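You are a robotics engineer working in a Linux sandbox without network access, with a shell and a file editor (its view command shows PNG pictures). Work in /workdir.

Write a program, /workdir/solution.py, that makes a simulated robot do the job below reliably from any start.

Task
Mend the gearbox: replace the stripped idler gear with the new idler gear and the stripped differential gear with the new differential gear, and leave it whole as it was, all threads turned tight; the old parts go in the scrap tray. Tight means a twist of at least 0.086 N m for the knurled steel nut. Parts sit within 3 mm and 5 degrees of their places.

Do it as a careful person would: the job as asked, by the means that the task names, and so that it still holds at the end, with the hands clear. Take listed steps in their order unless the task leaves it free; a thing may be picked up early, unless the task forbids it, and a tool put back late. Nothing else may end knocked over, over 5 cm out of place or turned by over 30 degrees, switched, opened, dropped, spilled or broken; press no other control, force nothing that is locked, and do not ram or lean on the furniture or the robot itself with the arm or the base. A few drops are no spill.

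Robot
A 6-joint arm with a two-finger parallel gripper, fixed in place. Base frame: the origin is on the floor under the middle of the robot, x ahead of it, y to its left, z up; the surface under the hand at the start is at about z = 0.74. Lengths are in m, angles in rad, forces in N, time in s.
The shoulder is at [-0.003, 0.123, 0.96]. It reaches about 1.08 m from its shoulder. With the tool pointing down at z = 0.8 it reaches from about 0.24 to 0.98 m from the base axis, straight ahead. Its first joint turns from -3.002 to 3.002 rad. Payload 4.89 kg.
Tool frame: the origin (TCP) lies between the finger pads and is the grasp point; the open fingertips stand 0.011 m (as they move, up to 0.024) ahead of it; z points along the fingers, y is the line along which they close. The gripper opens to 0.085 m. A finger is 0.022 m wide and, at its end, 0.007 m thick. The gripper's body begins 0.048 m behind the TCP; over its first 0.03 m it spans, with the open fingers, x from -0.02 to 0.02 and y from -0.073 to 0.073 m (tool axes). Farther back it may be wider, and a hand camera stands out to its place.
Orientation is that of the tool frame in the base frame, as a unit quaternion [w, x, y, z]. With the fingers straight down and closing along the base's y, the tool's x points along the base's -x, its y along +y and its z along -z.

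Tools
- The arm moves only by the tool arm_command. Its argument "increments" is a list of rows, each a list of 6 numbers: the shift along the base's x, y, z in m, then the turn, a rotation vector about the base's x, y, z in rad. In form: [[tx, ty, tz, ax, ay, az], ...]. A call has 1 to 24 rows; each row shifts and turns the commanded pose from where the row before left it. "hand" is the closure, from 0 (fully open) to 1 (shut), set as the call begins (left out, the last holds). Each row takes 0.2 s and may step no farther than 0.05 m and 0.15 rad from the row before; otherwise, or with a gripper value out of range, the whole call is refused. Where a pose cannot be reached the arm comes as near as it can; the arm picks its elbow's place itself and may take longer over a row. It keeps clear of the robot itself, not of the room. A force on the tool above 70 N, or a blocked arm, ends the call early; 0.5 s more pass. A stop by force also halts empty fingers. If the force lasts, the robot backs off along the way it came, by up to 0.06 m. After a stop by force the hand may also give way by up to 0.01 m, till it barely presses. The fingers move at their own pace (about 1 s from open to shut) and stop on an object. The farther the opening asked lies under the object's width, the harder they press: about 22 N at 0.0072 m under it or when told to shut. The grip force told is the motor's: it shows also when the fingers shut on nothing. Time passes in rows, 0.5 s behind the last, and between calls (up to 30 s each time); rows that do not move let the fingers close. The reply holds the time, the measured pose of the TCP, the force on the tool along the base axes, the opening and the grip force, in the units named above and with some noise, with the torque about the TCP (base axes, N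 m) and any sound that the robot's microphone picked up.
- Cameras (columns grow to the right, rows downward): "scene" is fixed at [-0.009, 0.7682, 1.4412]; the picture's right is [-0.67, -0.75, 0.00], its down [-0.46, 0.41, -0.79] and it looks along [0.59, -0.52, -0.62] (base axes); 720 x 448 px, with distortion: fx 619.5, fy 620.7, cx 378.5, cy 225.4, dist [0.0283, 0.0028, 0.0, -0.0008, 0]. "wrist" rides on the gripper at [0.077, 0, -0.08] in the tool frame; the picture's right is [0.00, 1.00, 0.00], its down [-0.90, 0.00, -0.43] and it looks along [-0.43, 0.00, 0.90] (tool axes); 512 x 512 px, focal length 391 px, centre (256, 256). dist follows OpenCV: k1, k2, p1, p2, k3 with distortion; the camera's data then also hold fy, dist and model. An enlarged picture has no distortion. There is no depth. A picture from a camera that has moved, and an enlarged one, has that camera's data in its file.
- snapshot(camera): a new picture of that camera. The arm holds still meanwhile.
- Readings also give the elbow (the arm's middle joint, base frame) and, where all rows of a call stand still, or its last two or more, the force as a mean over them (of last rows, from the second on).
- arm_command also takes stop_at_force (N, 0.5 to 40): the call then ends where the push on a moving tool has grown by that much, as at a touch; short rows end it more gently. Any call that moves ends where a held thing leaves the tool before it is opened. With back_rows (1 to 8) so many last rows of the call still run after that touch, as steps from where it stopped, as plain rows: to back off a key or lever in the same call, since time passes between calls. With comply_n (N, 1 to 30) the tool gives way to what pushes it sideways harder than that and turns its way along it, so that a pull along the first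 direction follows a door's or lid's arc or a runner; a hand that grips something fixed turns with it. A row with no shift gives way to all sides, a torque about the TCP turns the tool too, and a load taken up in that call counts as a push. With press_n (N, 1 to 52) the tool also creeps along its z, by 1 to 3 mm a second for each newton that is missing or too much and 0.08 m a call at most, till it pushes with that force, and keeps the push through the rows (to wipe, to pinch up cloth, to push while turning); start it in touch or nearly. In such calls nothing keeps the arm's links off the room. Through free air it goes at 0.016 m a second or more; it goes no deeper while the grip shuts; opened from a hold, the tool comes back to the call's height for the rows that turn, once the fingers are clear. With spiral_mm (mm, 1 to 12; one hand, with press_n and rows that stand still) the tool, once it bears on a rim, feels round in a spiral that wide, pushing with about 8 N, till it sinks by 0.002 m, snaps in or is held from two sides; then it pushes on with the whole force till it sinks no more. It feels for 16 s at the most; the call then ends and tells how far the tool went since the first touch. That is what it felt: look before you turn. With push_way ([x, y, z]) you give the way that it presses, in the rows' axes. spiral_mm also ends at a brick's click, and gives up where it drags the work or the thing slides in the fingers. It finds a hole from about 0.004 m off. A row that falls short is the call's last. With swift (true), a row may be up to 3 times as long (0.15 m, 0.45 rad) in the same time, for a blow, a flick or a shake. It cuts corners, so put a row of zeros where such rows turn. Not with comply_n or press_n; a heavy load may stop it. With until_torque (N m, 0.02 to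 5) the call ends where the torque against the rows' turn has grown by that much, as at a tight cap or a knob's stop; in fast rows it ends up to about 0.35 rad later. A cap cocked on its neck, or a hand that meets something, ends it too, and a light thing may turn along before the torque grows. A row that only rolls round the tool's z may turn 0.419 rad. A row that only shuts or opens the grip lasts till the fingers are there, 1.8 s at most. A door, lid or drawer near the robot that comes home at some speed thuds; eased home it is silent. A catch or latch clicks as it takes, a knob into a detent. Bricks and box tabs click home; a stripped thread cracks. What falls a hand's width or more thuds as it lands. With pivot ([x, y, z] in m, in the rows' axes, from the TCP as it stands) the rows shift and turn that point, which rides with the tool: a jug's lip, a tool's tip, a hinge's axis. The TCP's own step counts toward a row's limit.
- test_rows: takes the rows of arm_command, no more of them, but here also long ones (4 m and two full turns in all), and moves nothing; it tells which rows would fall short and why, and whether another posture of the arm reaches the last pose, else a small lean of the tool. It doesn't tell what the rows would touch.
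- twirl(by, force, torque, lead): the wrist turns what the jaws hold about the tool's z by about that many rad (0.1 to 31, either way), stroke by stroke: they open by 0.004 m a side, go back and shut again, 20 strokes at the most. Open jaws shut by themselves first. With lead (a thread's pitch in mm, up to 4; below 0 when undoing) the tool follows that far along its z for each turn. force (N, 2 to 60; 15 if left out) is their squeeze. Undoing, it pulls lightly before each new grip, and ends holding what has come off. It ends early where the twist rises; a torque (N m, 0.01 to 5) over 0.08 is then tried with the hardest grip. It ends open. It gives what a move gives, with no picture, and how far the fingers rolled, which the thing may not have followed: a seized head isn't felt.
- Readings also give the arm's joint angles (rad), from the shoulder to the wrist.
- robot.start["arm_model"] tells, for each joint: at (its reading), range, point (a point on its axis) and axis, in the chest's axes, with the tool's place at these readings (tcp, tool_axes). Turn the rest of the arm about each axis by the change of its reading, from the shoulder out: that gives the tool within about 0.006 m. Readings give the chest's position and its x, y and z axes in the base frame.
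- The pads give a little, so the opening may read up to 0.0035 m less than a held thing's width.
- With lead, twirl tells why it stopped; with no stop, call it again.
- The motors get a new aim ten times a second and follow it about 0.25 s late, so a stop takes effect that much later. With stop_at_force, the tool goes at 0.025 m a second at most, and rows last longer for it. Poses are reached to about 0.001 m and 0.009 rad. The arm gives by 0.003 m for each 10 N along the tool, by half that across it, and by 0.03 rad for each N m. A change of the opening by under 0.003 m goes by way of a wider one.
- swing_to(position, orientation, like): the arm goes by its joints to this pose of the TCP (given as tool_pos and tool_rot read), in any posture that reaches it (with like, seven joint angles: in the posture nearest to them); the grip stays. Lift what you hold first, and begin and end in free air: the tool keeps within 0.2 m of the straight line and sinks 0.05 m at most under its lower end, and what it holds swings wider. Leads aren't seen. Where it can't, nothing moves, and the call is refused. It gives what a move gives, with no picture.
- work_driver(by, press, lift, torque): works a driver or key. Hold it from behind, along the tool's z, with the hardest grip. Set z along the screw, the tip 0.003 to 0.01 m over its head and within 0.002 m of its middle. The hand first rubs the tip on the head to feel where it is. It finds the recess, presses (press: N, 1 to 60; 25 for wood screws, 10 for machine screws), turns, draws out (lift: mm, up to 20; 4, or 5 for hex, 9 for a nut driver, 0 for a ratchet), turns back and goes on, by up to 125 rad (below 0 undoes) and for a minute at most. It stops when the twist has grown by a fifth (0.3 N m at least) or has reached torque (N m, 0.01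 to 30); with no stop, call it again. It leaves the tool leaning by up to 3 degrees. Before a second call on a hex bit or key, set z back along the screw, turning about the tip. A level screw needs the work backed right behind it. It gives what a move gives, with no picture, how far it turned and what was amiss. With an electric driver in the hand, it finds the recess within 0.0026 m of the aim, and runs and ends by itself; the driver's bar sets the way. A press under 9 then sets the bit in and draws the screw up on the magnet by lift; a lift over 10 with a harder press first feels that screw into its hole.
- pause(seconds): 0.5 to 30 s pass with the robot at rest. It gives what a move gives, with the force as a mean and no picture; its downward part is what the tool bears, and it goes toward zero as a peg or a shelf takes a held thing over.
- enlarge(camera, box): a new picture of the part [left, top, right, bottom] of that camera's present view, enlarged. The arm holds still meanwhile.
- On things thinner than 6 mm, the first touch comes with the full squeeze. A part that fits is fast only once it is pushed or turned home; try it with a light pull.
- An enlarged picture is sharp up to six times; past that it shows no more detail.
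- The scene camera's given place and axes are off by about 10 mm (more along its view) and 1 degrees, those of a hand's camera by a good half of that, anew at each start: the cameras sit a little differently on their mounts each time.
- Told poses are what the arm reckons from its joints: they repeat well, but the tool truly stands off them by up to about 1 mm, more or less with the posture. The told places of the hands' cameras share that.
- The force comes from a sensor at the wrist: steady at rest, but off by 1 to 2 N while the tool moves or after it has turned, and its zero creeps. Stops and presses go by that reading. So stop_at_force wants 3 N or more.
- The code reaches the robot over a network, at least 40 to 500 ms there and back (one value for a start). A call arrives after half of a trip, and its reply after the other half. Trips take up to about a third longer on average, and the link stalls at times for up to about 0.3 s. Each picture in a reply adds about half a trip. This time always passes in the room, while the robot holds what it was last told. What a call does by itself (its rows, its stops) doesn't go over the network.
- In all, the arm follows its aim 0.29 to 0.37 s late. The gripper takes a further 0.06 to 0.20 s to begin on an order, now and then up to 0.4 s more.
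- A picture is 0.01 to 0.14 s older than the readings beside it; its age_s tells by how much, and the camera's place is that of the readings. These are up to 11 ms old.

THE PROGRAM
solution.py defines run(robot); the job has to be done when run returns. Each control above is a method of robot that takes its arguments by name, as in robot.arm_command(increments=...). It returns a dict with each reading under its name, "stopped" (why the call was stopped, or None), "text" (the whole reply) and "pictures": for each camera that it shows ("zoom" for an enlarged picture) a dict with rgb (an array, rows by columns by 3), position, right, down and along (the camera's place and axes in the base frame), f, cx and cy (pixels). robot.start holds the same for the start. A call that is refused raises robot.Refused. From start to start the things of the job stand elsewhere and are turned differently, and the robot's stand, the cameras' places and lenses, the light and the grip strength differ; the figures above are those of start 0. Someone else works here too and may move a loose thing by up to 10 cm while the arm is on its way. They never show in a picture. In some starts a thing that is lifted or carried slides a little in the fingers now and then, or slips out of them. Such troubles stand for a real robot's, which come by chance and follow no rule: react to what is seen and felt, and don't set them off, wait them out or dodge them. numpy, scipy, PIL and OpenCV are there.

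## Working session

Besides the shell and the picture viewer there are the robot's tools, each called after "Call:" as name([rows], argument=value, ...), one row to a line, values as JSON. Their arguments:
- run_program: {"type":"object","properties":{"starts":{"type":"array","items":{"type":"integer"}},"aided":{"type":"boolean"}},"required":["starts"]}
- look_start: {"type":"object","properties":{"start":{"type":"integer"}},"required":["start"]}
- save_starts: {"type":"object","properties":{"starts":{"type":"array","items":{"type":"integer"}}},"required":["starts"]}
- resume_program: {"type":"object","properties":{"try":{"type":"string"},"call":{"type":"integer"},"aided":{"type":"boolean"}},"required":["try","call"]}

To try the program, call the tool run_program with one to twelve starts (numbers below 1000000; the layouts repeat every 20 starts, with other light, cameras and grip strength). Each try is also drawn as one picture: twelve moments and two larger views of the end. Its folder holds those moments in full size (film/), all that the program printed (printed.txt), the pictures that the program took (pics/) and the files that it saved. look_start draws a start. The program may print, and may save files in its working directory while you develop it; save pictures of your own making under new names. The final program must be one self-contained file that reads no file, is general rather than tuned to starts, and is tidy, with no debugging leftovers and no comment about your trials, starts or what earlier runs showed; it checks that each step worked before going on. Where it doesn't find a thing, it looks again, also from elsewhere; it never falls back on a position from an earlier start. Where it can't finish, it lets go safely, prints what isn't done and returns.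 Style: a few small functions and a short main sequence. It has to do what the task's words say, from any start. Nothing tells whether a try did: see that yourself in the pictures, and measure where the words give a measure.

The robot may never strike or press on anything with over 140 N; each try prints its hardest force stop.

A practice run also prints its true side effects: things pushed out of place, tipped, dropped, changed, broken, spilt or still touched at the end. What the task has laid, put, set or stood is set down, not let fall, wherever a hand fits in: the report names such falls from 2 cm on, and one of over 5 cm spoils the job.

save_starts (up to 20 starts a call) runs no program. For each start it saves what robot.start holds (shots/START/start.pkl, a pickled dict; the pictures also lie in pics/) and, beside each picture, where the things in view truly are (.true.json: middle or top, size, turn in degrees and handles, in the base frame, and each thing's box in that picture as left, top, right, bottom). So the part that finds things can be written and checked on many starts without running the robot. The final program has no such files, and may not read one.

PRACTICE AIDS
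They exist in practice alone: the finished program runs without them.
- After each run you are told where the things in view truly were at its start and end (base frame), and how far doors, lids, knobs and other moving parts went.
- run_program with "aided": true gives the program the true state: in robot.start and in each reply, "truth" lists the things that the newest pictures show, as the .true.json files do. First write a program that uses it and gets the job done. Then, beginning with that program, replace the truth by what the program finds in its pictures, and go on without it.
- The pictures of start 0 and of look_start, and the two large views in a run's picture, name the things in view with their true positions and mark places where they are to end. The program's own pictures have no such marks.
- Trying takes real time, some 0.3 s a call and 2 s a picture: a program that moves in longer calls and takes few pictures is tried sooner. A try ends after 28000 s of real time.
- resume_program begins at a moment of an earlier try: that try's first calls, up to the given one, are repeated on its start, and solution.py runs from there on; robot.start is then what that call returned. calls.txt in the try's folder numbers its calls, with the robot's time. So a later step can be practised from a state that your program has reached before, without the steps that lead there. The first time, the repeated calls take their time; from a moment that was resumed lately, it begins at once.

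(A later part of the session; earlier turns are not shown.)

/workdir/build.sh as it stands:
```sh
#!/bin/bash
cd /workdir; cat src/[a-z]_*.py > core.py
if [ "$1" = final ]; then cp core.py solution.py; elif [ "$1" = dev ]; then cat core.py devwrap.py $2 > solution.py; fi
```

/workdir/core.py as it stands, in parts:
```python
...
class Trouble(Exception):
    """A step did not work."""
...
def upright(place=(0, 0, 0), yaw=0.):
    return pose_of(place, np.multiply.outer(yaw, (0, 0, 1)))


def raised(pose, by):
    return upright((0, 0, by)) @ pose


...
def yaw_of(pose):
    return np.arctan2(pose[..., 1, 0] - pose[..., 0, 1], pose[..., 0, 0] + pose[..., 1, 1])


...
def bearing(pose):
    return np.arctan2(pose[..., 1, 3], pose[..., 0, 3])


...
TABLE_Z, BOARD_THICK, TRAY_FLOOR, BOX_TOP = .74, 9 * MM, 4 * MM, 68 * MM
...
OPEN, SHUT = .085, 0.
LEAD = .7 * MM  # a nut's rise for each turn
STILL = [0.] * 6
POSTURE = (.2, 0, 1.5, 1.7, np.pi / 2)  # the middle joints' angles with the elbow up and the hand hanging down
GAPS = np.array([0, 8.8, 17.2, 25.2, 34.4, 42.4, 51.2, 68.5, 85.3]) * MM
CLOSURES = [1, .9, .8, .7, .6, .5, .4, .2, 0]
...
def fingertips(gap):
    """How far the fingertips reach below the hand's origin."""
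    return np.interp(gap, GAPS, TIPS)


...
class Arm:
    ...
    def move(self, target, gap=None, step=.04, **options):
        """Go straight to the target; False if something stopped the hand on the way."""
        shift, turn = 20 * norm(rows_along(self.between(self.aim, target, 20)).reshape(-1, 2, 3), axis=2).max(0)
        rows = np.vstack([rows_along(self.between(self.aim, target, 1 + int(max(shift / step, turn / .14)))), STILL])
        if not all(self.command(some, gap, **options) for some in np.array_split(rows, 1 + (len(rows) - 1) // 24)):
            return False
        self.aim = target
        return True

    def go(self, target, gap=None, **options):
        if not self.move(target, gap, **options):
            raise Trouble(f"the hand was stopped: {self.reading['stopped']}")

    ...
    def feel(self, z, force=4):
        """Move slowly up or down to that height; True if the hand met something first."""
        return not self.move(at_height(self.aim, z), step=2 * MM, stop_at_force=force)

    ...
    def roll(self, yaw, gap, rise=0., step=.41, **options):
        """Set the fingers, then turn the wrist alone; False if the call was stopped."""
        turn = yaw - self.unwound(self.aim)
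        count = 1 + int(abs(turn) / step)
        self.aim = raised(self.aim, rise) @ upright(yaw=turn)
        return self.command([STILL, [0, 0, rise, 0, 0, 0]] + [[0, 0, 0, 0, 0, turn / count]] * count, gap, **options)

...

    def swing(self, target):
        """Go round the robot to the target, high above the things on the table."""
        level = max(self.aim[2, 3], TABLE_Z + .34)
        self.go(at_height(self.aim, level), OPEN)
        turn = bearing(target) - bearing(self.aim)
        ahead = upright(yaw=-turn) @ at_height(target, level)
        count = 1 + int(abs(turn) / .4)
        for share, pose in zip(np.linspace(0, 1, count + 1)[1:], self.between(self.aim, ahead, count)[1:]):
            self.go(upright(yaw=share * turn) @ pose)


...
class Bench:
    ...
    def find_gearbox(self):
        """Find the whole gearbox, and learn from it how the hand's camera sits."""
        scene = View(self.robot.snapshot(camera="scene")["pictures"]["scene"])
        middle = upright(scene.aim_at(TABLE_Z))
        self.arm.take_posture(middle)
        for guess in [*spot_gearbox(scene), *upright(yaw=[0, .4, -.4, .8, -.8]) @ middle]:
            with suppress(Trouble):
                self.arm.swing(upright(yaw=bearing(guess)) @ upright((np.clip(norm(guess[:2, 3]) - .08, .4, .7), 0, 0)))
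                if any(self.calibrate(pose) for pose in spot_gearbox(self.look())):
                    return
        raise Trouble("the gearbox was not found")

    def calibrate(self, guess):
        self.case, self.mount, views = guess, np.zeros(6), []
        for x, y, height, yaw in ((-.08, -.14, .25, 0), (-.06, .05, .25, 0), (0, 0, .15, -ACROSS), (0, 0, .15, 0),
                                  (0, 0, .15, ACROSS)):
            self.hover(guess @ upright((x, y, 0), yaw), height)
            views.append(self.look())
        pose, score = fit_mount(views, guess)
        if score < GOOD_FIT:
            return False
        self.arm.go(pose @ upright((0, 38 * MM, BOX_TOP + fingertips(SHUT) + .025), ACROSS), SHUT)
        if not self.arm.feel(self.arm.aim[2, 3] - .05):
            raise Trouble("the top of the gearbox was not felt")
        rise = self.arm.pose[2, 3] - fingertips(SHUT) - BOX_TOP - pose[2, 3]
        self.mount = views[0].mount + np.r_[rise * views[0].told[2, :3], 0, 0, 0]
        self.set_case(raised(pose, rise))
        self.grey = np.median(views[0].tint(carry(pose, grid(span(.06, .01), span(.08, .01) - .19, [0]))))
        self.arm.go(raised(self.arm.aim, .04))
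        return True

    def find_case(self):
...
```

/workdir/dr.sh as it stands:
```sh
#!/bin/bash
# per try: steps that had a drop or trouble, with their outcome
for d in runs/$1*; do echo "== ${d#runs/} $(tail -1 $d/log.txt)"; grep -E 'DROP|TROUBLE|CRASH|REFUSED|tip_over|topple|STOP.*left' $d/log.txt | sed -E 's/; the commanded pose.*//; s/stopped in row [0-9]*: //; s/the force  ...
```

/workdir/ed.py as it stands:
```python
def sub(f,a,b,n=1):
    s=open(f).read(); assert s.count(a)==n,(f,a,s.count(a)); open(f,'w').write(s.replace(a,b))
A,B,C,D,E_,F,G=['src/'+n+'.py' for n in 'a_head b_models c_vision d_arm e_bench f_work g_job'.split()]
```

```bash
cd /workdir && cp v/src025/d_arm.py v/src025/e_bench.py src/ && python3 - <<'EOF'
from ed import *
sub(D,'''STILL = [0.] * 6
''','''STILL = [0.] * 6
POSTURE = (.2, 0, 1.5, 1.7, np.pi / 2, 0)  # the joints after the first, with the elbow up and the hand hanging down
''')
s=open(D).read(); i=s.index('    def swing(self, target):')
open(D,'w').write(s[:i]+'''    def swing_to(self, target):
        """Go by the joints to an upright pose and have the elbow up there; False if there is no way."""
        turn = np.roll(Rot.from_euler("yz", (np.pi, yaw_of(target))).as_quat(), 1)
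        try:
            self.reading = self.robot.swing_to(position=target[:3, 3].tolist(), orientation=turn.tolist(),
                                               like=[float(bearing(target)), *POSTURE])
        except self.robot.Refused:
            return False
        self.aim = self.pose
        return True

    def swing(self, target):
        """Swing to the target; failing that, go toward it high round the robot, from where the shoulder faces."""
        if not self.swing_to(target):
            angles = np.linspace(self.reading["joint angles"][0], bearing(target), 4, endpoint=False)
            for pose in [*upright(yaw=angles) @ upright((.45, 0, TABLE_Z + .5)), target]:
                self.swing_to(pose)

''')
sub(E_,'''            with suppress(Trouble):
                self.arm.swing(upright(yaw=bearing(guess)) @ upright((np.clip(norm(guess[:2, 3]) - .08, .4, .7), 0, 0)))
''','''            reach = np.clip(norm(guess[:2, 3]) - .08, .4, .7)
            self.arm.swing(upright(yaw=bearing(guess)) @ upright((reach, 0, TABLE_Z + .34)))
            with suppress(Trouble):
''')
sub(E_,'''        if not self.arm.feel(self.arm.aim[2, 3] - .05):
            raise Trouble("the top of the gearbox was not felt")
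        rise = self.arm.pose[2, 3] - fingertips(SHUT) - BOX_TOP - pose[2, 3]
''','''        felt = self.arm.feel(self.arm.aim[2, 3] - .05)
        rise = self.arm.pose[2, 3] - fingertips(SHUT) - BOX_TOP - pose[2, 3]
        self.arm.go(raised(self.arm.aim, .06))
        if not felt:
            return False
''')
sub(E_,'''        self.arm.go(raised(self.arm.aim, .04))
        return True
''','''        return True
''')
EOF
./build.sh dev; awk 'length>120' core.py; diff v/final_a.py core.py
```

```text
613a614
> POSTURE = (.2, 0, 1.5, 1.7, np.pi / 2, 0)  # the joints after the first, with the elbow up and the hand hanging down
715a717,727
>     def swing_to(self, target):
>         """Go by the joints to an upright pose and have the elbow up there; False if there is no way."""
>         turn = np.roll(Rot.from_euler("yz", (np.pi, yaw_of(target))).as_quat(), 1)
>         try:
>             self.reading = self.robot.swing_to(position=target[:3, 3].tolist(), orientation=turn.tolist(),
>                                                like=[float(bearing(target)), *POSTURE])
>         except self.robot.Refused:
>             return False
>         self.aim = self.pose
>         return True
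> 
717,724c729,733
<         """Go round the robot to the target, high above the things on the table."""
<         level = max(self.aim[2, 3], TABLE_Z + .34)
<         self.go(at_height(self.aim, level), OPEN)
<         turn = bearing(target) - bearing(self.aim)
<         ahead = upright(yaw=-turn) @ at_height(target, level)
<         count = 1 + int(abs(turn) / .4)
<         for share, pose in zip(np.linspace(0, 1, count + 1)[1:], self.between(self.aim, ahead, count)[1:]):
<             self.go(upright(yaw=share * turn) @ pose)
---
>         """Swing to the target; failing that, go toward it high round the robot, from where the shoulder faces."""
>         if not self.swing_to(target):
>             angles = np.linspace(self.reading["joint angles"][0], bearing(target), 4, endpoint=False)
>             for pose in [*upright(yaw=angles) @ upright((.45, 0, TABLE_Z + .5)), target]:
>                 self.swing_to(pose)
813a823,824
>             reach = np.clip(norm(guess[:2, 3]) - .08, .4, .7)
>             self.arm.swing(upright(yaw=bearing(guess)) @ upright((reach, 0, TABLE_Z + .34)))
815d825
<                 self.arm.swing(upright(yaw=bearing(guess)) @ upright((np.clip(norm(guess[:2, 3]) - .08, .4, .7), 0, 0)))
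830,831c840
<         if not self.arm.feel(self.arm.aim[2, 3] - .05):
<             raise Trouble("the top of the gearbox was not felt")
---
>         felt = self.arm.feel(self.arm.aim[2, 3] - .05)
832a842,844
>         self.arm.go(raised(self.arm.aim, .06))
>         if not felt:
>             return False
836d847
<         self.arm.go(raised(self.arm.aim, .04))
```

Call:
run_program(starts=[51,2051,2131,1039,2151,2008,2015,2004])

```text
start 51: the program ran to its end; ended at 1545 s after 737 calls; force stops 0; side effects: none; picture: runs/034_start51/film.png
truly, at the start (base frame, m): idler gear middle [0.221, -0.741, 0.756], turned -23.0 degrees; differential gear middle [-0.05, -0.594, 0.763], turned -176.0 degrees; gearbox cover middle [0.219, -0.644, 0.772], turned 180.0 degrees; spur gear middle [0.257, -0.644, 0.8], turned -180.0 degrees; knurled steel nut middle [0.285, -0.644, 0.787], turned 180.0 degrees; knurled steel nut middle [0.153, -0.644, 0.787], turned 180.0 degrees; knurled steel nut middle [0.257, -0.644, 0.811], turned 180.0 degrees; stripped differential gear middle [0.195, -0.644, 0.777], turned -180.0 degrees; scrap top [0.431, -0.704, 0.753], turned -180.0 degrees
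truly, at the end (base frame, m): differential gear middle [0.195, -0.643, 0.777], turned 180.0 degrees; gearbox cover middle [0.219, -0.644, 0.772], turned -180.0 degrees; spur gear middle [0.257, -0.643, 0.8], turned -178.0 degrees; knurled steel nut middle [0.285, -0.643, 0.787], turned 13.0 degrees; knurled steel nut middle [0.153, -0.643, 0.787], turned 20.0 degrees; knurled steel nut middle [0.257, -0.643, 0.811], turned 38.0 degrees; stripped idler gear middle [0.46, -0.701, 0.76], turned -175.0 degrees; stripped differential gear middle [0.411, -0.701, 0.767], turned -178.0 degrees; scrap top [0.431, -0.704, 0.753], turned 180.0 degrees; gearbox case middle [0.221, -0.643, 0.782], turned 180.0 degrees; gearbox board middle [0.216, -0.669, 0.747], turned -180.0 degrees; scrap tray middle [0.431, -0.704, 0.76], turned 180.0 degrees
The gearbox is mended.

start 2051: the program ran to its end; ended at 1647 s after 807 calls; force stops 0; side effects: none; picture: runs/034_start2051/film.png
truly, at the start (base frame, m): idler gear middle [0.221, -0.741, 0.756], turned -23.0 degrees; differential gear middle [-0.05, -0.594, 0.763], turned -176.0 degrees; gearbox cover middle [0.219, -0.644, 0.772], turned 180.0 degrees; spur gear middle [0.257, -0.644, 0.8], turned -180.0 degrees; knurled steel nut middle [0.285, -0.644, 0.787], turned 180.0 degrees; knurled steel nut middle [0.153, -0.644, 0.787], turned 180.0 degrees; knurled steel nut middle [0.257, -0.644, 0.811], turned 180.0 degrees; stripped differential gear middle [0.195, -0.644, 0.777], turned -180.0 degrees; scrap top [0.431, -0.704, 0.753], turned -180.0 degrees
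truly, at the end (base frame, m): differential gear middle [0.195, -0.645, 0.777], turned -173.0 degrees; gearbox cover middle [0.219, -0.645, 0.772], turned 180.0 degrees; spur gear middle [0.257, -0.645, 0.8], turned -178.0 degrees; knurled steel nut middle [0.285, -0.645, 0.787], turned 8.0 degrees; knurled steel nut middle [0.153, -0.645, 0.787], turned 15.0 degrees; knurled steel nut middle [0.257, -0.645, 0.811], turned 22.0 degrees; stripped idler gear middle [0.461, -0.704, 0.76], turned -175.0 degrees; stripped differential gear middle [0.41, -0.703, 0.767], turned -170.0 degrees; scrap top [0.431, -0.705, 0.753], turned -180.0 degrees; gearbox case middle [0.221, -0.645, 0.782], turned 180.0 degrees; gearbox board middle [0.216, -0.67, 0.747], turned -180.0 degrees; scrap tray middle [0.431, -0.705, 0.76], turned -180.0 degrees
The gearbox is mended.

start 2131: the program ran to its end; ended at 1564 s after 828 calls; force stops 0; side effects: none; picture: runs/034_start2131/film.png
truly, at the start (base frame, m): idler gear middle [0.221, -0.741, 0.756], turned -23.0 degrees; differential gear middle [-0.05, -0.594, 0.763], turned -176.0 degrees; gearbox cover middle [0.219, -0.644, 0.772], turned 180.0 degrees; spur gear middle [0.257, -0.644, 0.8], turned -180.0 degrees; knurled steel nut middle [0.285, -0.644, 0.787], turned 180.0 degrees; knurled steel nut middle [0.153, -0.644, 0.787], turned 180.0 degrees; knurled steel nut middle [0.257, -0.644, 0.811], turned 180.0 degrees; stripped differential gear middle [0.195, -0.644, 0.777], turned -180.0 degrees; scrap top [0.431, -0.704, 0.753], turned -180.0 degrees
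truly, at the end (base frame, m): differential gear middle [0.195, -0.642, 0.777], turned -172.0 degrees; gearbox cover middle [0.219, -0.642, 0.772], turned -180.0 degrees; spur gear middle [0.257, -0.642, 0.8], turned -178.0 degrees; knurled steel nut middle [0.285, -0.642, 0.787], turned 23.0 degrees; knurled steel nut middle [0.153, -0.642, 0.787], turned 20.0 degrees; knurled steel nut middle [0.257, -0.642, 0.811], turned 36.0 degrees; stripped idler gear middle [0.46, -0.699, 0.76], turned 175.0 degrees; stripped differential gear middle [0.411, -0.7, 0.767], turned -177.0 degrees; scrap top [0.431, -0.703, 0.753], turned 180.0 degrees; gearbox case middle [0.221, -0.642, 0.782], turned 180.0 degrees; gearbox board middle [0.216, -0.668, 0.747], turned 180.0 degrees; scrap tray middle [0.431, -0.703, 0.76], turned 180.0 degrees
The gearbox is mended.

start 1039: the program ran to its end; ended at 1507 s after 728 calls; force stops 0; side effects: none; picture: runs/034_start1039/film.png
truly, at the start (base frame, m): idler gear middle [0.387, -0.665, 0.756], turned -78.0 degrees; differential gear middle [0.035, -0.648, 0.763], turned -49.0 degrees; gearbox cover middle [0.269, -0.594, 0.772], turned 180.0 degrees; spur gear middle [0.307, -0.594, 0.8], turned -180.0 degrees; knurled steel nut middle [0.335, -0.594, 0.787], turned 180.0 degrees; knurled steel nut middle [0.203, -0.594, 0.787], turned 180.0 degrees; knurled steel nut middle [0.307, -0.594, 0.811], turned 180.0 degrees; stripped differential gear middle [0.245, -0.594, 0.777], turned -180.0 degrees; scrap top [0.481, -0.654, 0.753], turned -180.0 degrees
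truly, at the end (base frame, m): differential gear middle [0.246, -0.593, 0.777], turned -50.0 degrees; gearbox cover middle [0.27, -0.594, 0.772], turned 180.0 degrees; spur gear middle [0.308, -0.594, 0.8], turned -178.0 degrees; knurled steel nut middle [0.336, -0.593, 0.787], turned 20.0 degrees; knurled steel nut middle [0.204, -0.593, 0.787], turned 20.0 degrees; knurled steel nut middle [0.308, -0.593, 0.811], turned 39.0 degrees; stripped idler gear middle [0.511, -0.652, 0.76], turned -175.0 degrees; stripped differential gear middle [0.461, -0.652, 0.767], turned -177.0 degrees; scrap top [0.481, -0.654, 0.753], turned 180.0 degrees; gearbox case middle [0.272, -0.593, 0.782], turned 180.0 degrees; gearbox board middle [0.266, -0.619, 0.747], turned 180.0 degrees; scrap tray middle [0.481, -0.654, 0.76], turned 180.0 degrees; gearbox leaflet middle [0.367, -0.891, 0.873], turned -169.0 degrees
The gearbox is mended.

start 2151: the program ran to its end; ended at 1572 s after 757 calls; force stops 0; side effects: none; picture: runs/034_start2151/film.png
truly, at the start (base frame, m): idler gear middle [0.221, -0.741, 0.756], turned -23.0 degrees; differential gear middle [-0.05, -0.594, 0.763], turned -176.0 degrees; gearbox cover middle [0.219, -0.644, 0.772], turned 180.0 degrees; spur gear middle [0.257, -0.644, 0.8], turned -180.0 degrees; knurled steel nut middle [0.285, -0.644, 0.787], turned 180.0 degrees; knurled steel nut middle [0.153, -0.644, 0.787], turned 180.0 degrees; knurled steel nut middle [0.257, -0.644, 0.811], turned 180.0 degrees; stripped differential gear middle [0.195, -0.644, 0.777], turned -180.0 degrees; scrap top [0.431, -0.704, 0.753], turned -180.0 degrees
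truly, at the end (base frame, m): differential gear middle [0.195, -0.644, 0.777], turned -180.0 degrees; gearbox cover middle [0.219, -0.644, 0.772], turned -180.0 degrees; spur gear middle [0.257, -0.644, 0.8], turned -178.0 degrees; knurled steel nut middle [0.285, -0.644, 0.787], turned 17.0 degrees; knurled steel nut middle [0.153, -0.644, 0.787], turned 20.0 degrees; knurled steel nut middle [0.257, -0.644, 0.811], turned 13.0 degrees; stripped idler gear middle [0.459, -0.702, 0.76], turned -175.0 degrees; stripped differential gear middle [0.41, -0.702, 0.767], turned -177.0 degrees; scrap top [0.431, -0.704, 0.753], turned -180.0 degrees; gearbox case middle [0.221, -0.644, 0.782], turned 180.0 degrees; gearbox board middle [0.216, -0.669, 0.747], turned -180.0 degrees; scrap tray middle [0.431, -0.704, 0.76], turned -180.0 degrees
The gearbox is mended.

start 2008: the program ran to its end; ended at 1667 s after 784 calls; force stops 0; side effects: none; picture: runs/034_start2008/film.png
truly, at the start (base frame, m): idler gear middle [0.333, -0.545, 0.752], turned -169.0 degrees; differential gear middle [0.026, -0.649, 0.763], turned 75.0 degrees; gearbox cover middle [0.319, -0.644, 0.772], turned 180.0 degrees; spur gear middle [0.357, -0.644, 0.8], turned -180.0 degrees; knurled steel nut middle [0.385, -0.644, 0.787], turned 180.0 degrees; knurled steel nut middle [0.253, -0.644, 0.787], turned 180.0 degrees; knurled steel nut middle [0.357, -0.644, 0.811], turned 180.0 degrees; stripped differential gear middle [0.295, -0.644, 0.777], turned -180.0 degrees; scrap top [0.531, -0.704, 0.753], turned -180.0 degrees
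truly, at the end (base frame, m): differential gear middle [0.294, -0.645, 0.777], turned 72.0 degrees; gearbox cover middle [0.318, -0.645, 0.772], turned 180.0 degrees; spur gear middle [0.356, -0.645, 0.8], turned -178.0 degrees; knurled steel nut middle [0.384, -0.645, 0.787], turned 40.0 degrees; knurled steel nut middle [0.252, -0.645, 0.787], turned 13.0 degrees; knurled steel nut middle [0.356, -0.645, 0.811], turned 21.0 degrees; stripped idler gear middle [0.56, -0.703, 0.76], turned -175.0 degrees; stripped differential gear middle [0.509, -0.703, 0.767], turned -177.0 degrees; scrap top [0.531, -0.704, 0.753], turned -180.0 degrees; gearbox case middle [0.32, -0.645, 0.782], turned -180.0 degrees; gearbox board middle [0.316, -0.669, 0.747], turned -180.0 degrees; scrap tray middle [0.531, -0.704, 0.76], turned -180.0 degrees; gearbox leaflet middle [0.344, -0.935, 0.873], turned 172.0 degrees
The gearbox is mended.

start 2015: the program ran to its end; ended at 1398 s after 719 calls; force stops 0; side effects: none; picture: runs/034_start2015/film.png
truly, at the start (base frame, m): idler gear middle [0.372, 0.554, 0.756], turned 131.0 degrees; differential gear middle [0.055, 0.585, 0.754], turned 42.0 degrees; gearbox cover middle [0.159, 0.681, 0.772], turned -45.0 degrees; spur gear middle [0.132, 0.708, 0.8], turned -45.0 degrees; knurled steel nut middle [0.112, 0.728, 0.787], turned -45.0 degrees; knurled steel nut middle [0.206, 0.634, 0.787], turned -45.0 degrees; knurled steel nut middle [0.132, 0.708, 0.811], turned -45.0 degrees; stripped differential gear middle [0.176, 0.664, 0.777], turned -45.0 degrees; scrap top [0.052, 0.873, 0.753], turned -45.0 degrees; gearbox case middle [0.158, 0.682, 0.782], turned -45.0 degrees
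truly, at the end (base frame, m): differential gear middle [0.177, 0.664, 0.777], turned 34.0 degrees; gearbox cover middle [0.16, 0.681, 0.772], turned -46.0 degrees; spur gear middle [0.133, 0.708, 0.8], turned -43.0 degrees; knurled steel nut middle [0.113, 0.728, 0.787], turned 172.0 degrees; knurled steel nut middle [0.206, 0.634, 0.787], turned 135.0 degrees; knurled steel nut middle [0.133, 0.708, 0.811], turned 151.0 degrees; stripped idler gear middle [0.029, 0.892, 0.76], turned -40.0 degrees; stripped differential gear middle [0.065, 0.857, 0.767], turned -42.0 degrees; scrap top [0.052, 0.874, 0.753], turned -45.0 degrees; gearbox case middle [0.158, 0.682, 0.782], turned -45.0 degrees; gearbox board middle [0.179, 0.697, 0.747], turned -45.0 degrees; scrap tray middle [0.052, 0.874, 0.76], turned -45.0 degrees; gearbox leaflet middle [0.391, 0.883, 0.873], turned -31.0 degrees
The gearbox is mended.

start 2004: the program ran to its end; ended at 1392 s after 733 calls; force stops 0; side effects: none; picture: runs/034_start2004/film.png
truly, at the start (base frame, m): idler gear middle [0.351, 0.544, 0.756], turned 90.0 degrees; differential gear middle [0.274, 0.501, 0.763], turned -36.0 degrees; gearbox cover middle [0.159, 0.681, 0.772], turned -45.0 degrees; spur gear middle [0.132, 0.708, 0.8], turned -45.0 degrees; knurled steel nut middle [0.112, 0.728, 0.787], turned -45.0 degrees; knurled steel nut middle [0.206, 0.634, 0.787], turned -45.0 degrees; knurled steel nut middle [0.132, 0.708, 0.811], turned -45.0 degrees; stripped differential gear middle [0.176, 0.664, 0.777], turned -45.0 degrees; scrap top [0.052, 0.873, 0.753], turned -45.0 degrees; gearbox case middle [0.158, 0.682, 0.782], turned -45.0 degrees; gearbox board middle [0.179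, 0.696, 0.747], turned -45.0 degrees; scrap tray middle [0.052, 0.873, 0.76], turned -45.0 degrees; gearbox leaflet middle [0.284, 0.967, 0.873], turned -47.0 degrees
truly, at the end (base frame, m): differential gear middle [0.175, 0.664, 0.777], turned -30.0 degrees; gearbox cover middle [0.157, 0.681, 0.772], turned -45.0 degrees; spur gear middle [0.131, 0.708, 0.8], turned -43.0 degrees; knurled steel nut middle [0.111, 0.727, 0.787], turned 163.0 degrees; knurled steel nut middle [0.204, 0.634, 0.787], turned 131.0 degrees; knurled steel nut middle [0.131, 0.708, 0.811], turned 152.0 degrees; stripped idler gear middle [0.028, 0.891, 0.76], turned -40.0 degrees; stripped differential gear middle [0.064, 0.857, 0.767], turned -42.0 degrees; scrap top [0.051, 0.873, 0.753], turned -45.0 degrees; gearbox case middle [0.156, 0.682, 0.782], turned -45.0 degrees; gearbox board middle [0.178, 0.696, 0.747], turned -45.0 degrees; scrap tray middle [0.051, 0.873, 0.76], turned -45.0 degrees; gearbox leaflet middle [0.284, 0.967, 0.873], turned -47.0 degrees
The gearbox is mended.
```

```bash
cd /workdir && ./dr.sh 034 150; for d in runs/034_start*; do echo "${d#runs/} tight: $(grep "'torque': 0.12" $d/log.txt | grep -c 'torque asked') of $(grep -c "'torque': 0.12" $d/log.txt); firm: $(grep "'torque': 0.18" $d/log.txt | grep -c 'torque asked'); sounds: $(grep -c -i 'sound' $d/log.txt); swings: $(grep -c "'like'" $d/log.txt); idler: $(grep 'OFFSET new idler' $d/log.txt | tail -1 | sed 's/.*gear//')"; done
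```

```text
== 034_start1039 [728 1507] END 1 unreachable tests cpu 45
== 034_start2004 [733 1392] END 0 unreachable tests cpu 83
[548 974] TROUBLE the cover's nut is not in the hand
== 034_start2008 [784 1667] END 2 unreachable tests cpu 107
[449 858]   . 2 {} (216.7 -645.2 849.8 y4.9 l0.3) F [0.6, 0.2, 0.0] Tz -0.04 gap 0.0 19.3 STOP the held thing left the tool
[449 858] TROUBLE the hand was stopped: the held thing left the tool
[470 912] > tip_over
   (x1 more)
== 034_start2015 [719 1398] END 0 unreachable tests cpu 43
== 034_start2051 [807 1647] END 35 unreachable tests cpu 96
[2 0] REFUSED swing_to it found no way there; nothing moved
[320 652]   . 6 {} (196.9 -645.5 864.9 y-2.3 l0.4) F [0.5, 0.0, -1.5] Tz -0.03 gap 0.0 21.1 STOP the held thing left the tool
[320 652] TROUBLE the hand was stopped: the held thing left the tool
[435 801] TROUBLE the new differential gear is not in the hand
== 034_start2131 [828 1564] END 38 unreachable tests cpu 51
[2 0] REFUSED swing_to it found no way there; nothing moved
== 034_start2151 [757 1572] END 4 unreachable tests cpu 46
== 034_start51 [737 1545] END 2 unreachable tests cpu 45
[2 0] REFUSED swing_to it found no way there; nothing moved
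034_start1039 tight: 3 of 3; firm: 3; sounds: 0; swings: 1; idler:  (0.1 -0.4 -0.2 y89.4 l0.0)
034_start2004 tight: 3 of 3; firm: 1; sounds: 0; swings: 1; idler:  (-0.0 0.2 0.3 y-51.6 l0.0)
034_start2008 tight: 3 of 3; firm: 2; sounds: 0; swings: 1; idler:  (0.3 -0.5 0.7 y-167.4 l0.0)
034_start2015 tight: 3 of 3; firm: 1; sounds: 0; swings: 1; idler:  (-0.1 0.1 0.3 y-51.3 l0.0)
034_start2051 tight: 3 of 3; firm: 1; sounds: 0; swings: 5; idler:  (0.2 -0.4 1.0 y90.3 l0.0)
034_start2131 tight: 3 of 3; firm: 3; sounds: 0; swings: 5; idler:  (-0.3 -0.1 -0.5 y89.8 l0.0)
034_start2151 tight: 3 of 3; firm: 0; sounds: 0; swings: 1; idler:  (0.2 -0.2 0.5 y90.1 l0.0)
034_start51 tight: 3 of 3; firm: 3; sounds: 0; swings: 5; idler:  (-0.2 -0.2 0.6 y89.8 l0.0)
```

```bash
cd /workdir && for s in 2051 2131; do echo "== $s"; grep -v '  \. ' runs/034_start$s/log.txt | grep -E "STEP|TROUBLE|FIT|pick_up|recover" | sed -E 's/ moved \([^)]*\)//' | awk '{n=substr($1,2)+0; if(n<135 || (n>300 && n<540))print}' | cut -c1-130 | head -75; done
```

```text
== 2051
[30 48] STEP locate new idler gear
[39 59]  FIT IDLER new idler gear [36, 39] 0.75 (221.0 -741.0 764.0 y-1.4 l0.5)  0.5s
[39 59] STEP locate new differential gear
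[50 70]  FIT DIFF new differential gear [46, 50] 0.83 (-49.9 -594.3 777.6 y-2.4 l0.1)  0.6s
[50 70] STEP set_aside spur gear's nut
[52 74] > pick_up spur gear's nut
[92 183]  FIT NUT spur gear's nut [87, 92] 0.57 (79.8 -644.6 761.3 y-158.6 l1.5)  0.8s
[92 183] STEP set_aside spur gear
[95 188] > pick_up spur gear
[117 227]  FIT SPUR spur gear [114, 117] 0.86 (39.6 -665.1 759.0 y-91.9 l0.0)  0.8s
[117 227] STEP set_aside cover's nut
[119 232] > pick_up cover's nut
[307 631]  FIT DIFF stripped differential gear [304, 307] 0.78 (195.0 -645.2 791.3 y-92.2 l0.1)  0.6s
[310 635] > pick_up stripped differential gear
[320 652] TROUBLE the hand was stopped: stopped in row 1: the held thing left the tool; the commanded pose is now the measured one
[320 652] > recover
[331 666]  FIT DIFF stripped differential gear [328, 331] 0.77 (195.1 -645.1 791.2 y-89.3 l0.5)  11.3s
[331 666]  FIT DIFF.upsets[0] stripped differential gear [328, 331] 0.27 (195.6 -645.7 791.6 y-95.0 l0.7)  11.3s
[331 666] > pick_up stripped differential gear
[355 716]  FIT DIFF stripped differential gear [352, 355] 0.79 (409.6 -702.9 781.3 y-89.5 l0.3)  0.7s
[355 716] STEP fit new idler gear
[363 727]  FIT IDLER new idler gear [360, 363] 0.73 (221.0 -741.7 763.2 y-1.4 l0.1)  0.6s
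[363 727] > pick_up new idler gear
[379 753]  FIT held new idler gear [379] 0.51 (234.6 -644.4 792.9 y-4.6 l0.4) slid (0.1 0.5 0.0 y0.1 l0.3)  0.1s
[391 771]  FIT IDLER new idler gear [388, 391] 0.69 (233.8 -645.1 777.7 y-4.1 l0.4)  0.5s
[391 771] STEP fit new differential gear
[401 782]  FIT DIFF new differential gear [397, 401] 0.79 (-50.3 -595.0 777.5 y-2.3 l0.1)  0.5s
[401 782] > pick_up new differential gear
[435 801] TROUBLE the new differential gear is not in the hand
[435 801] > recover
[449 820]  FIT DIFF.upsets[1] new differential gear [443, 449] 0.08 (-56.5 -603.2 800.2 y-10.8 l0.2)  19.1s
[449 820]  FIT DIFF new differential gear [443, 449] 0.06 (-62.1 -585.8 773.9 y-5.4 l11.9)  19.1s
[449 820]  FIT DIFF.upsets[0] new differential gear [443, 449] 0.04 (-52.5 -603.9 790.0 y-3.3 l26.2)  19.1s
[459 852]  FIT DIFF new differential gear [456, 459] 0.84 (-22.3 -648.8 777.6 y-2.4 l0.1)  20.6s
[459 852]  FIT DIFF.upsets[0] new differential gear [456, 459] 0.30 (-22.3 -648.0 779.8 y1.3 l0.9)  20.6s
[459 852]  FIT DIFF.upsets[1] new differential gear [456, 459] 0.20 (-24.7 -653.7 779.3 y-27.8 l0.7)  20.6s
[459 852] > pick_up new differential gear
[472 895]  FIT held new differential gear [472] 0.42 (195.8 -644.9 806.2 y1.7 l0.2) slid (0.2 0.1 -0.4 y0.2 l0.2)  0.1s
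[484 913]  FIT DIFF new differential gear [481, 484] 0.77 (195.2 -645.5 791.3 y1.1 l0.0)  0.5s
[484 913] STEP fit cover
[492 924]  FIT COVER cover [489, 492] 0.69 (120.6 -745.4 767.2 y-89.8 l0.4)  2.2s
[492 924] > pick_up cover
[506 948]  FIT held cover [506] 0.57 (219.7 -645.5 835.8 y-89.5 l0.7) slid (0.1 0.3 0.1 y-0.1 l0.5)  0.1s
[519 971]  FIT COVER cover [516, 519] 0.51 (219.1 -645.4 781.4 y-90.2 l0.5)  1.9s
[519 971] STEP fit cover's nut
[530 986]  FIT NUT cover's nut [525, 530] 0.57 (79.0 -595.6 761.3 y-135.1 l0.9)  0.5s
[530 986] > pick_up cover's nut
== 2131
[29 51] STEP locate new idler gear
[40 62]  FIT IDLER new idler gear [36, 40] 0.24 (-50.0 -593.5 774.6 y-1.3 l14.7)  0.5s
[47 71]  FIT IDLER new idler gear [44, 47] 0.16 (144.9 -678.8 755.0 y-1.9 l7.0)  0.9s
[53 77]  FIT IDLER new idler gear [50, 53] 0.15 (145.1 -606.6 757.7 y4.7 l0.4)  0.5s
[66 89]  FIT IDLER new idler gear [62, 66] 0.24 (-50.4 -592.5 775.4 y3.1 l10.4)  0.5s
[75 100]  FIT IDLER new idler gear [72, 75] 0.77 (221.0 -739.8 761.8 y-1.4 l0.3)  0.5s
[75 100] STEP locate new differential gear
[86 111]  FIT DIFF new differential gear [82, 86] 0.82 (-49.7 -592.5 776.2 y-2.4 l0.1)  0.6s
[86 111] STEP set_aside spur gear's nut
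[88 114] > pick_up spur gear's nut
[128 220]  FIT NUT spur gear's nut [123, 128] 0.65 (78.6 -641.7 760.0 y-158.5 l0.1)  0.6s
[128 220] STEP set_aside spur gear
[131 224] > pick_up spur gear
[307 596]  FIT IDLER stripped idler gear [304, 307] 0.61 (234.6 -641.9 776.2 y-94.7 l0.3)  0.6s
[310 600] > pick_up stripped idler gear
[334 638]  FIT IDLER stripped idler gear [331, 334] 0.69 (460.4 -699.4 765.5 y-99.8 l0.6)  0.5s
[334 638] STEP scrap stripped differential gear
[342 648]  FIT DIFF stripped differential gear [339, 342] 0.76 (195.5 -641.8 790.3 y-92.5 l0.2)  0.6s
[345 652] > pick_up stripped differential gear
[369 689]  FIT DIFF stripped differential gear [366, 369] 0.77 (411.0 -699.2 780.4 y-90.2 l0.1)  0.6s
[369 689] STEP fit new idler gear
[377 700]  FIT IDLER new idler gear [374, 377] 0.74 (221.0 -739.5 761.6 y-1.5 l0.2)  0.6s
[377 700] > pick_up new idler gear
[391 724]  FIT held new idler gear [391] 0.52 (234.4 -641.2 793.5 y-4.8 l0.2) slid (0.0 0.4 0.6 y0.1 l0.6)  0.1s
[403 742]  FIT IDLER new idler gear [400, 403] 0.69 (234.6 -641.7 775.6 y-5.3 l0.6)  0.6s
[403 742] STEP fit new differential gear
[413 752]  FIT DIFF new differential gear [409, 413] 0.82 (-49.6 -592.2 776.4 y-2.4 l0.1)  0.4s
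[413 752] > pick_up new differential gear
[464 796]  FIT DIFF new differential gear [461, 464] 0.86 (30.2 -601.6 776.4 y0.2 l0.1)  0.6s
[464 796] > pick_up new differential gear
[477 819]  FIT held new differential gear [477] 0.44 (195.6 -641.8 805.7 y0.8 l0.3) slid (-0.1 0.4 0.1 y0.1 l0.7)  0.1s
[489 837]  FIT DIFF new differential gear [486, 489] 0.84 (196.0 -641.6 790.1 y1.4 l0.2)  0.5s
[489 837] STEP fit cover
[497 847]  FIT COVER cover [494, 497] 0.70 (119.3 -741.4 766.4 y-89.8 l0.3)  2.1s
[497 847] > pick_up cover
[511 872]  FIT held cover [511] 0.58 (220.5 -640.8 835.2 y-90.0 l0.9) slid (-0.1 0.7 -1.1 y-0.3 l0.5)  0.1s
[524 895]  FIT COVER cover [521, 524] 0.59 (219.3 -641.8 779.9 y-89.7 l0.6)  3.3s
[524 895] STEP fit cover's nut
[532 907]  FIT NUT cover's nut [529, 532] 0.64 (109.8 -641.2 760.1 y-135.3 l0.1)  0.6s
[532 907] > pick_up cover's nut
```

View /workdir/runs/034_start2131/film.png

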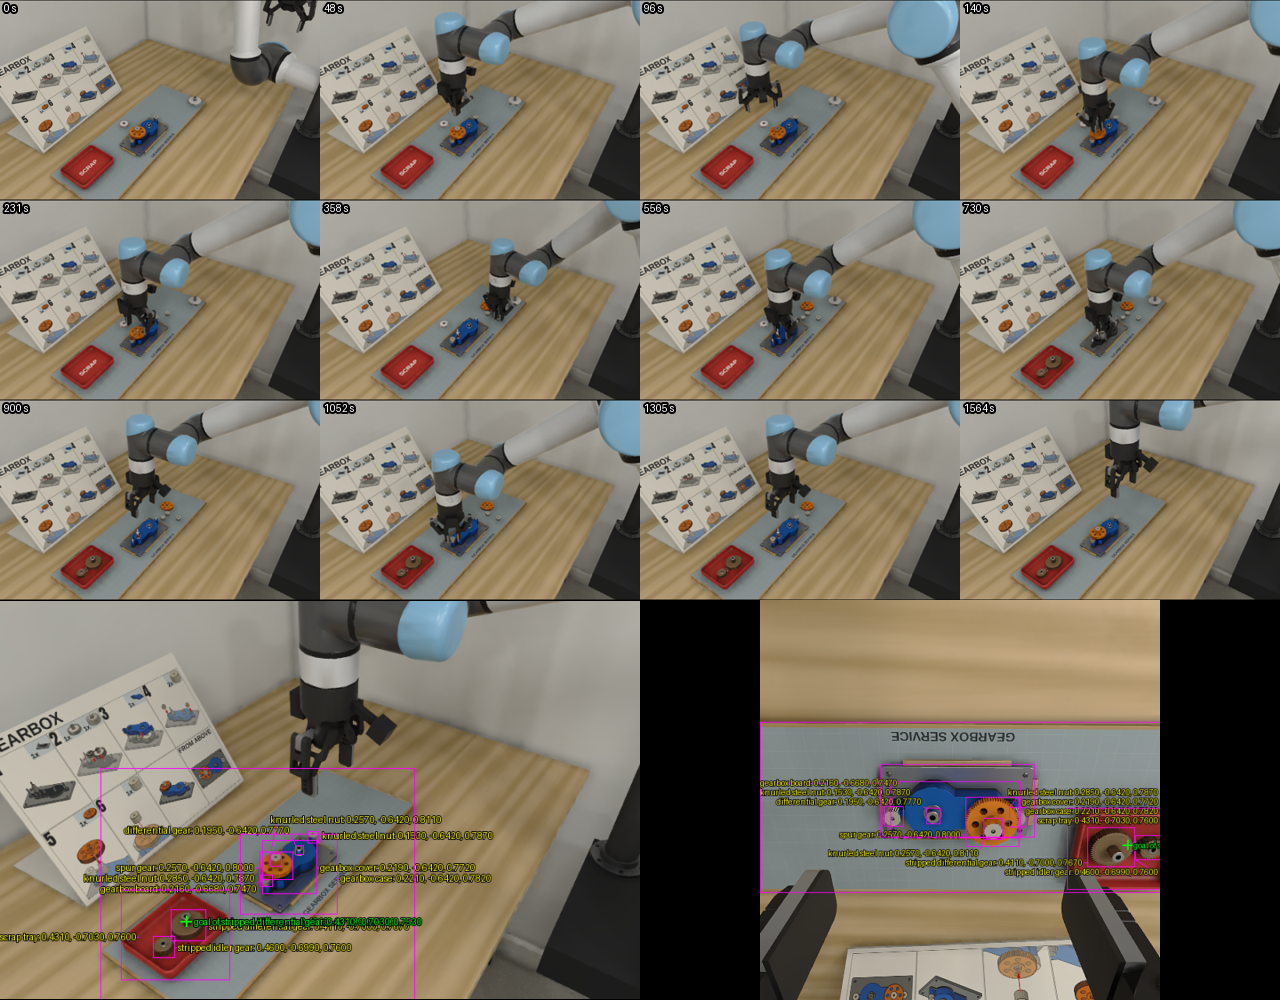

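```bash
cd /workdir && ./build.sh final && wc -l solution.py && awk 'length>120' solution.py | wc -l && python -m pyflakes solution.py; python -c "import ast;ast.parse(open('/workdir/solution.py').read());print('ok')"; grep -n "open(\|pickle\|truth\|imwrite\|log(" solution.py | head; cp solution.py v/final_b.py; md5sum solution.py
```

```text
1291 solution.py
0
ok
1641e47e58787e7bd686e83430530fb3  solution.py
python3.13: No module named pyflakes
```

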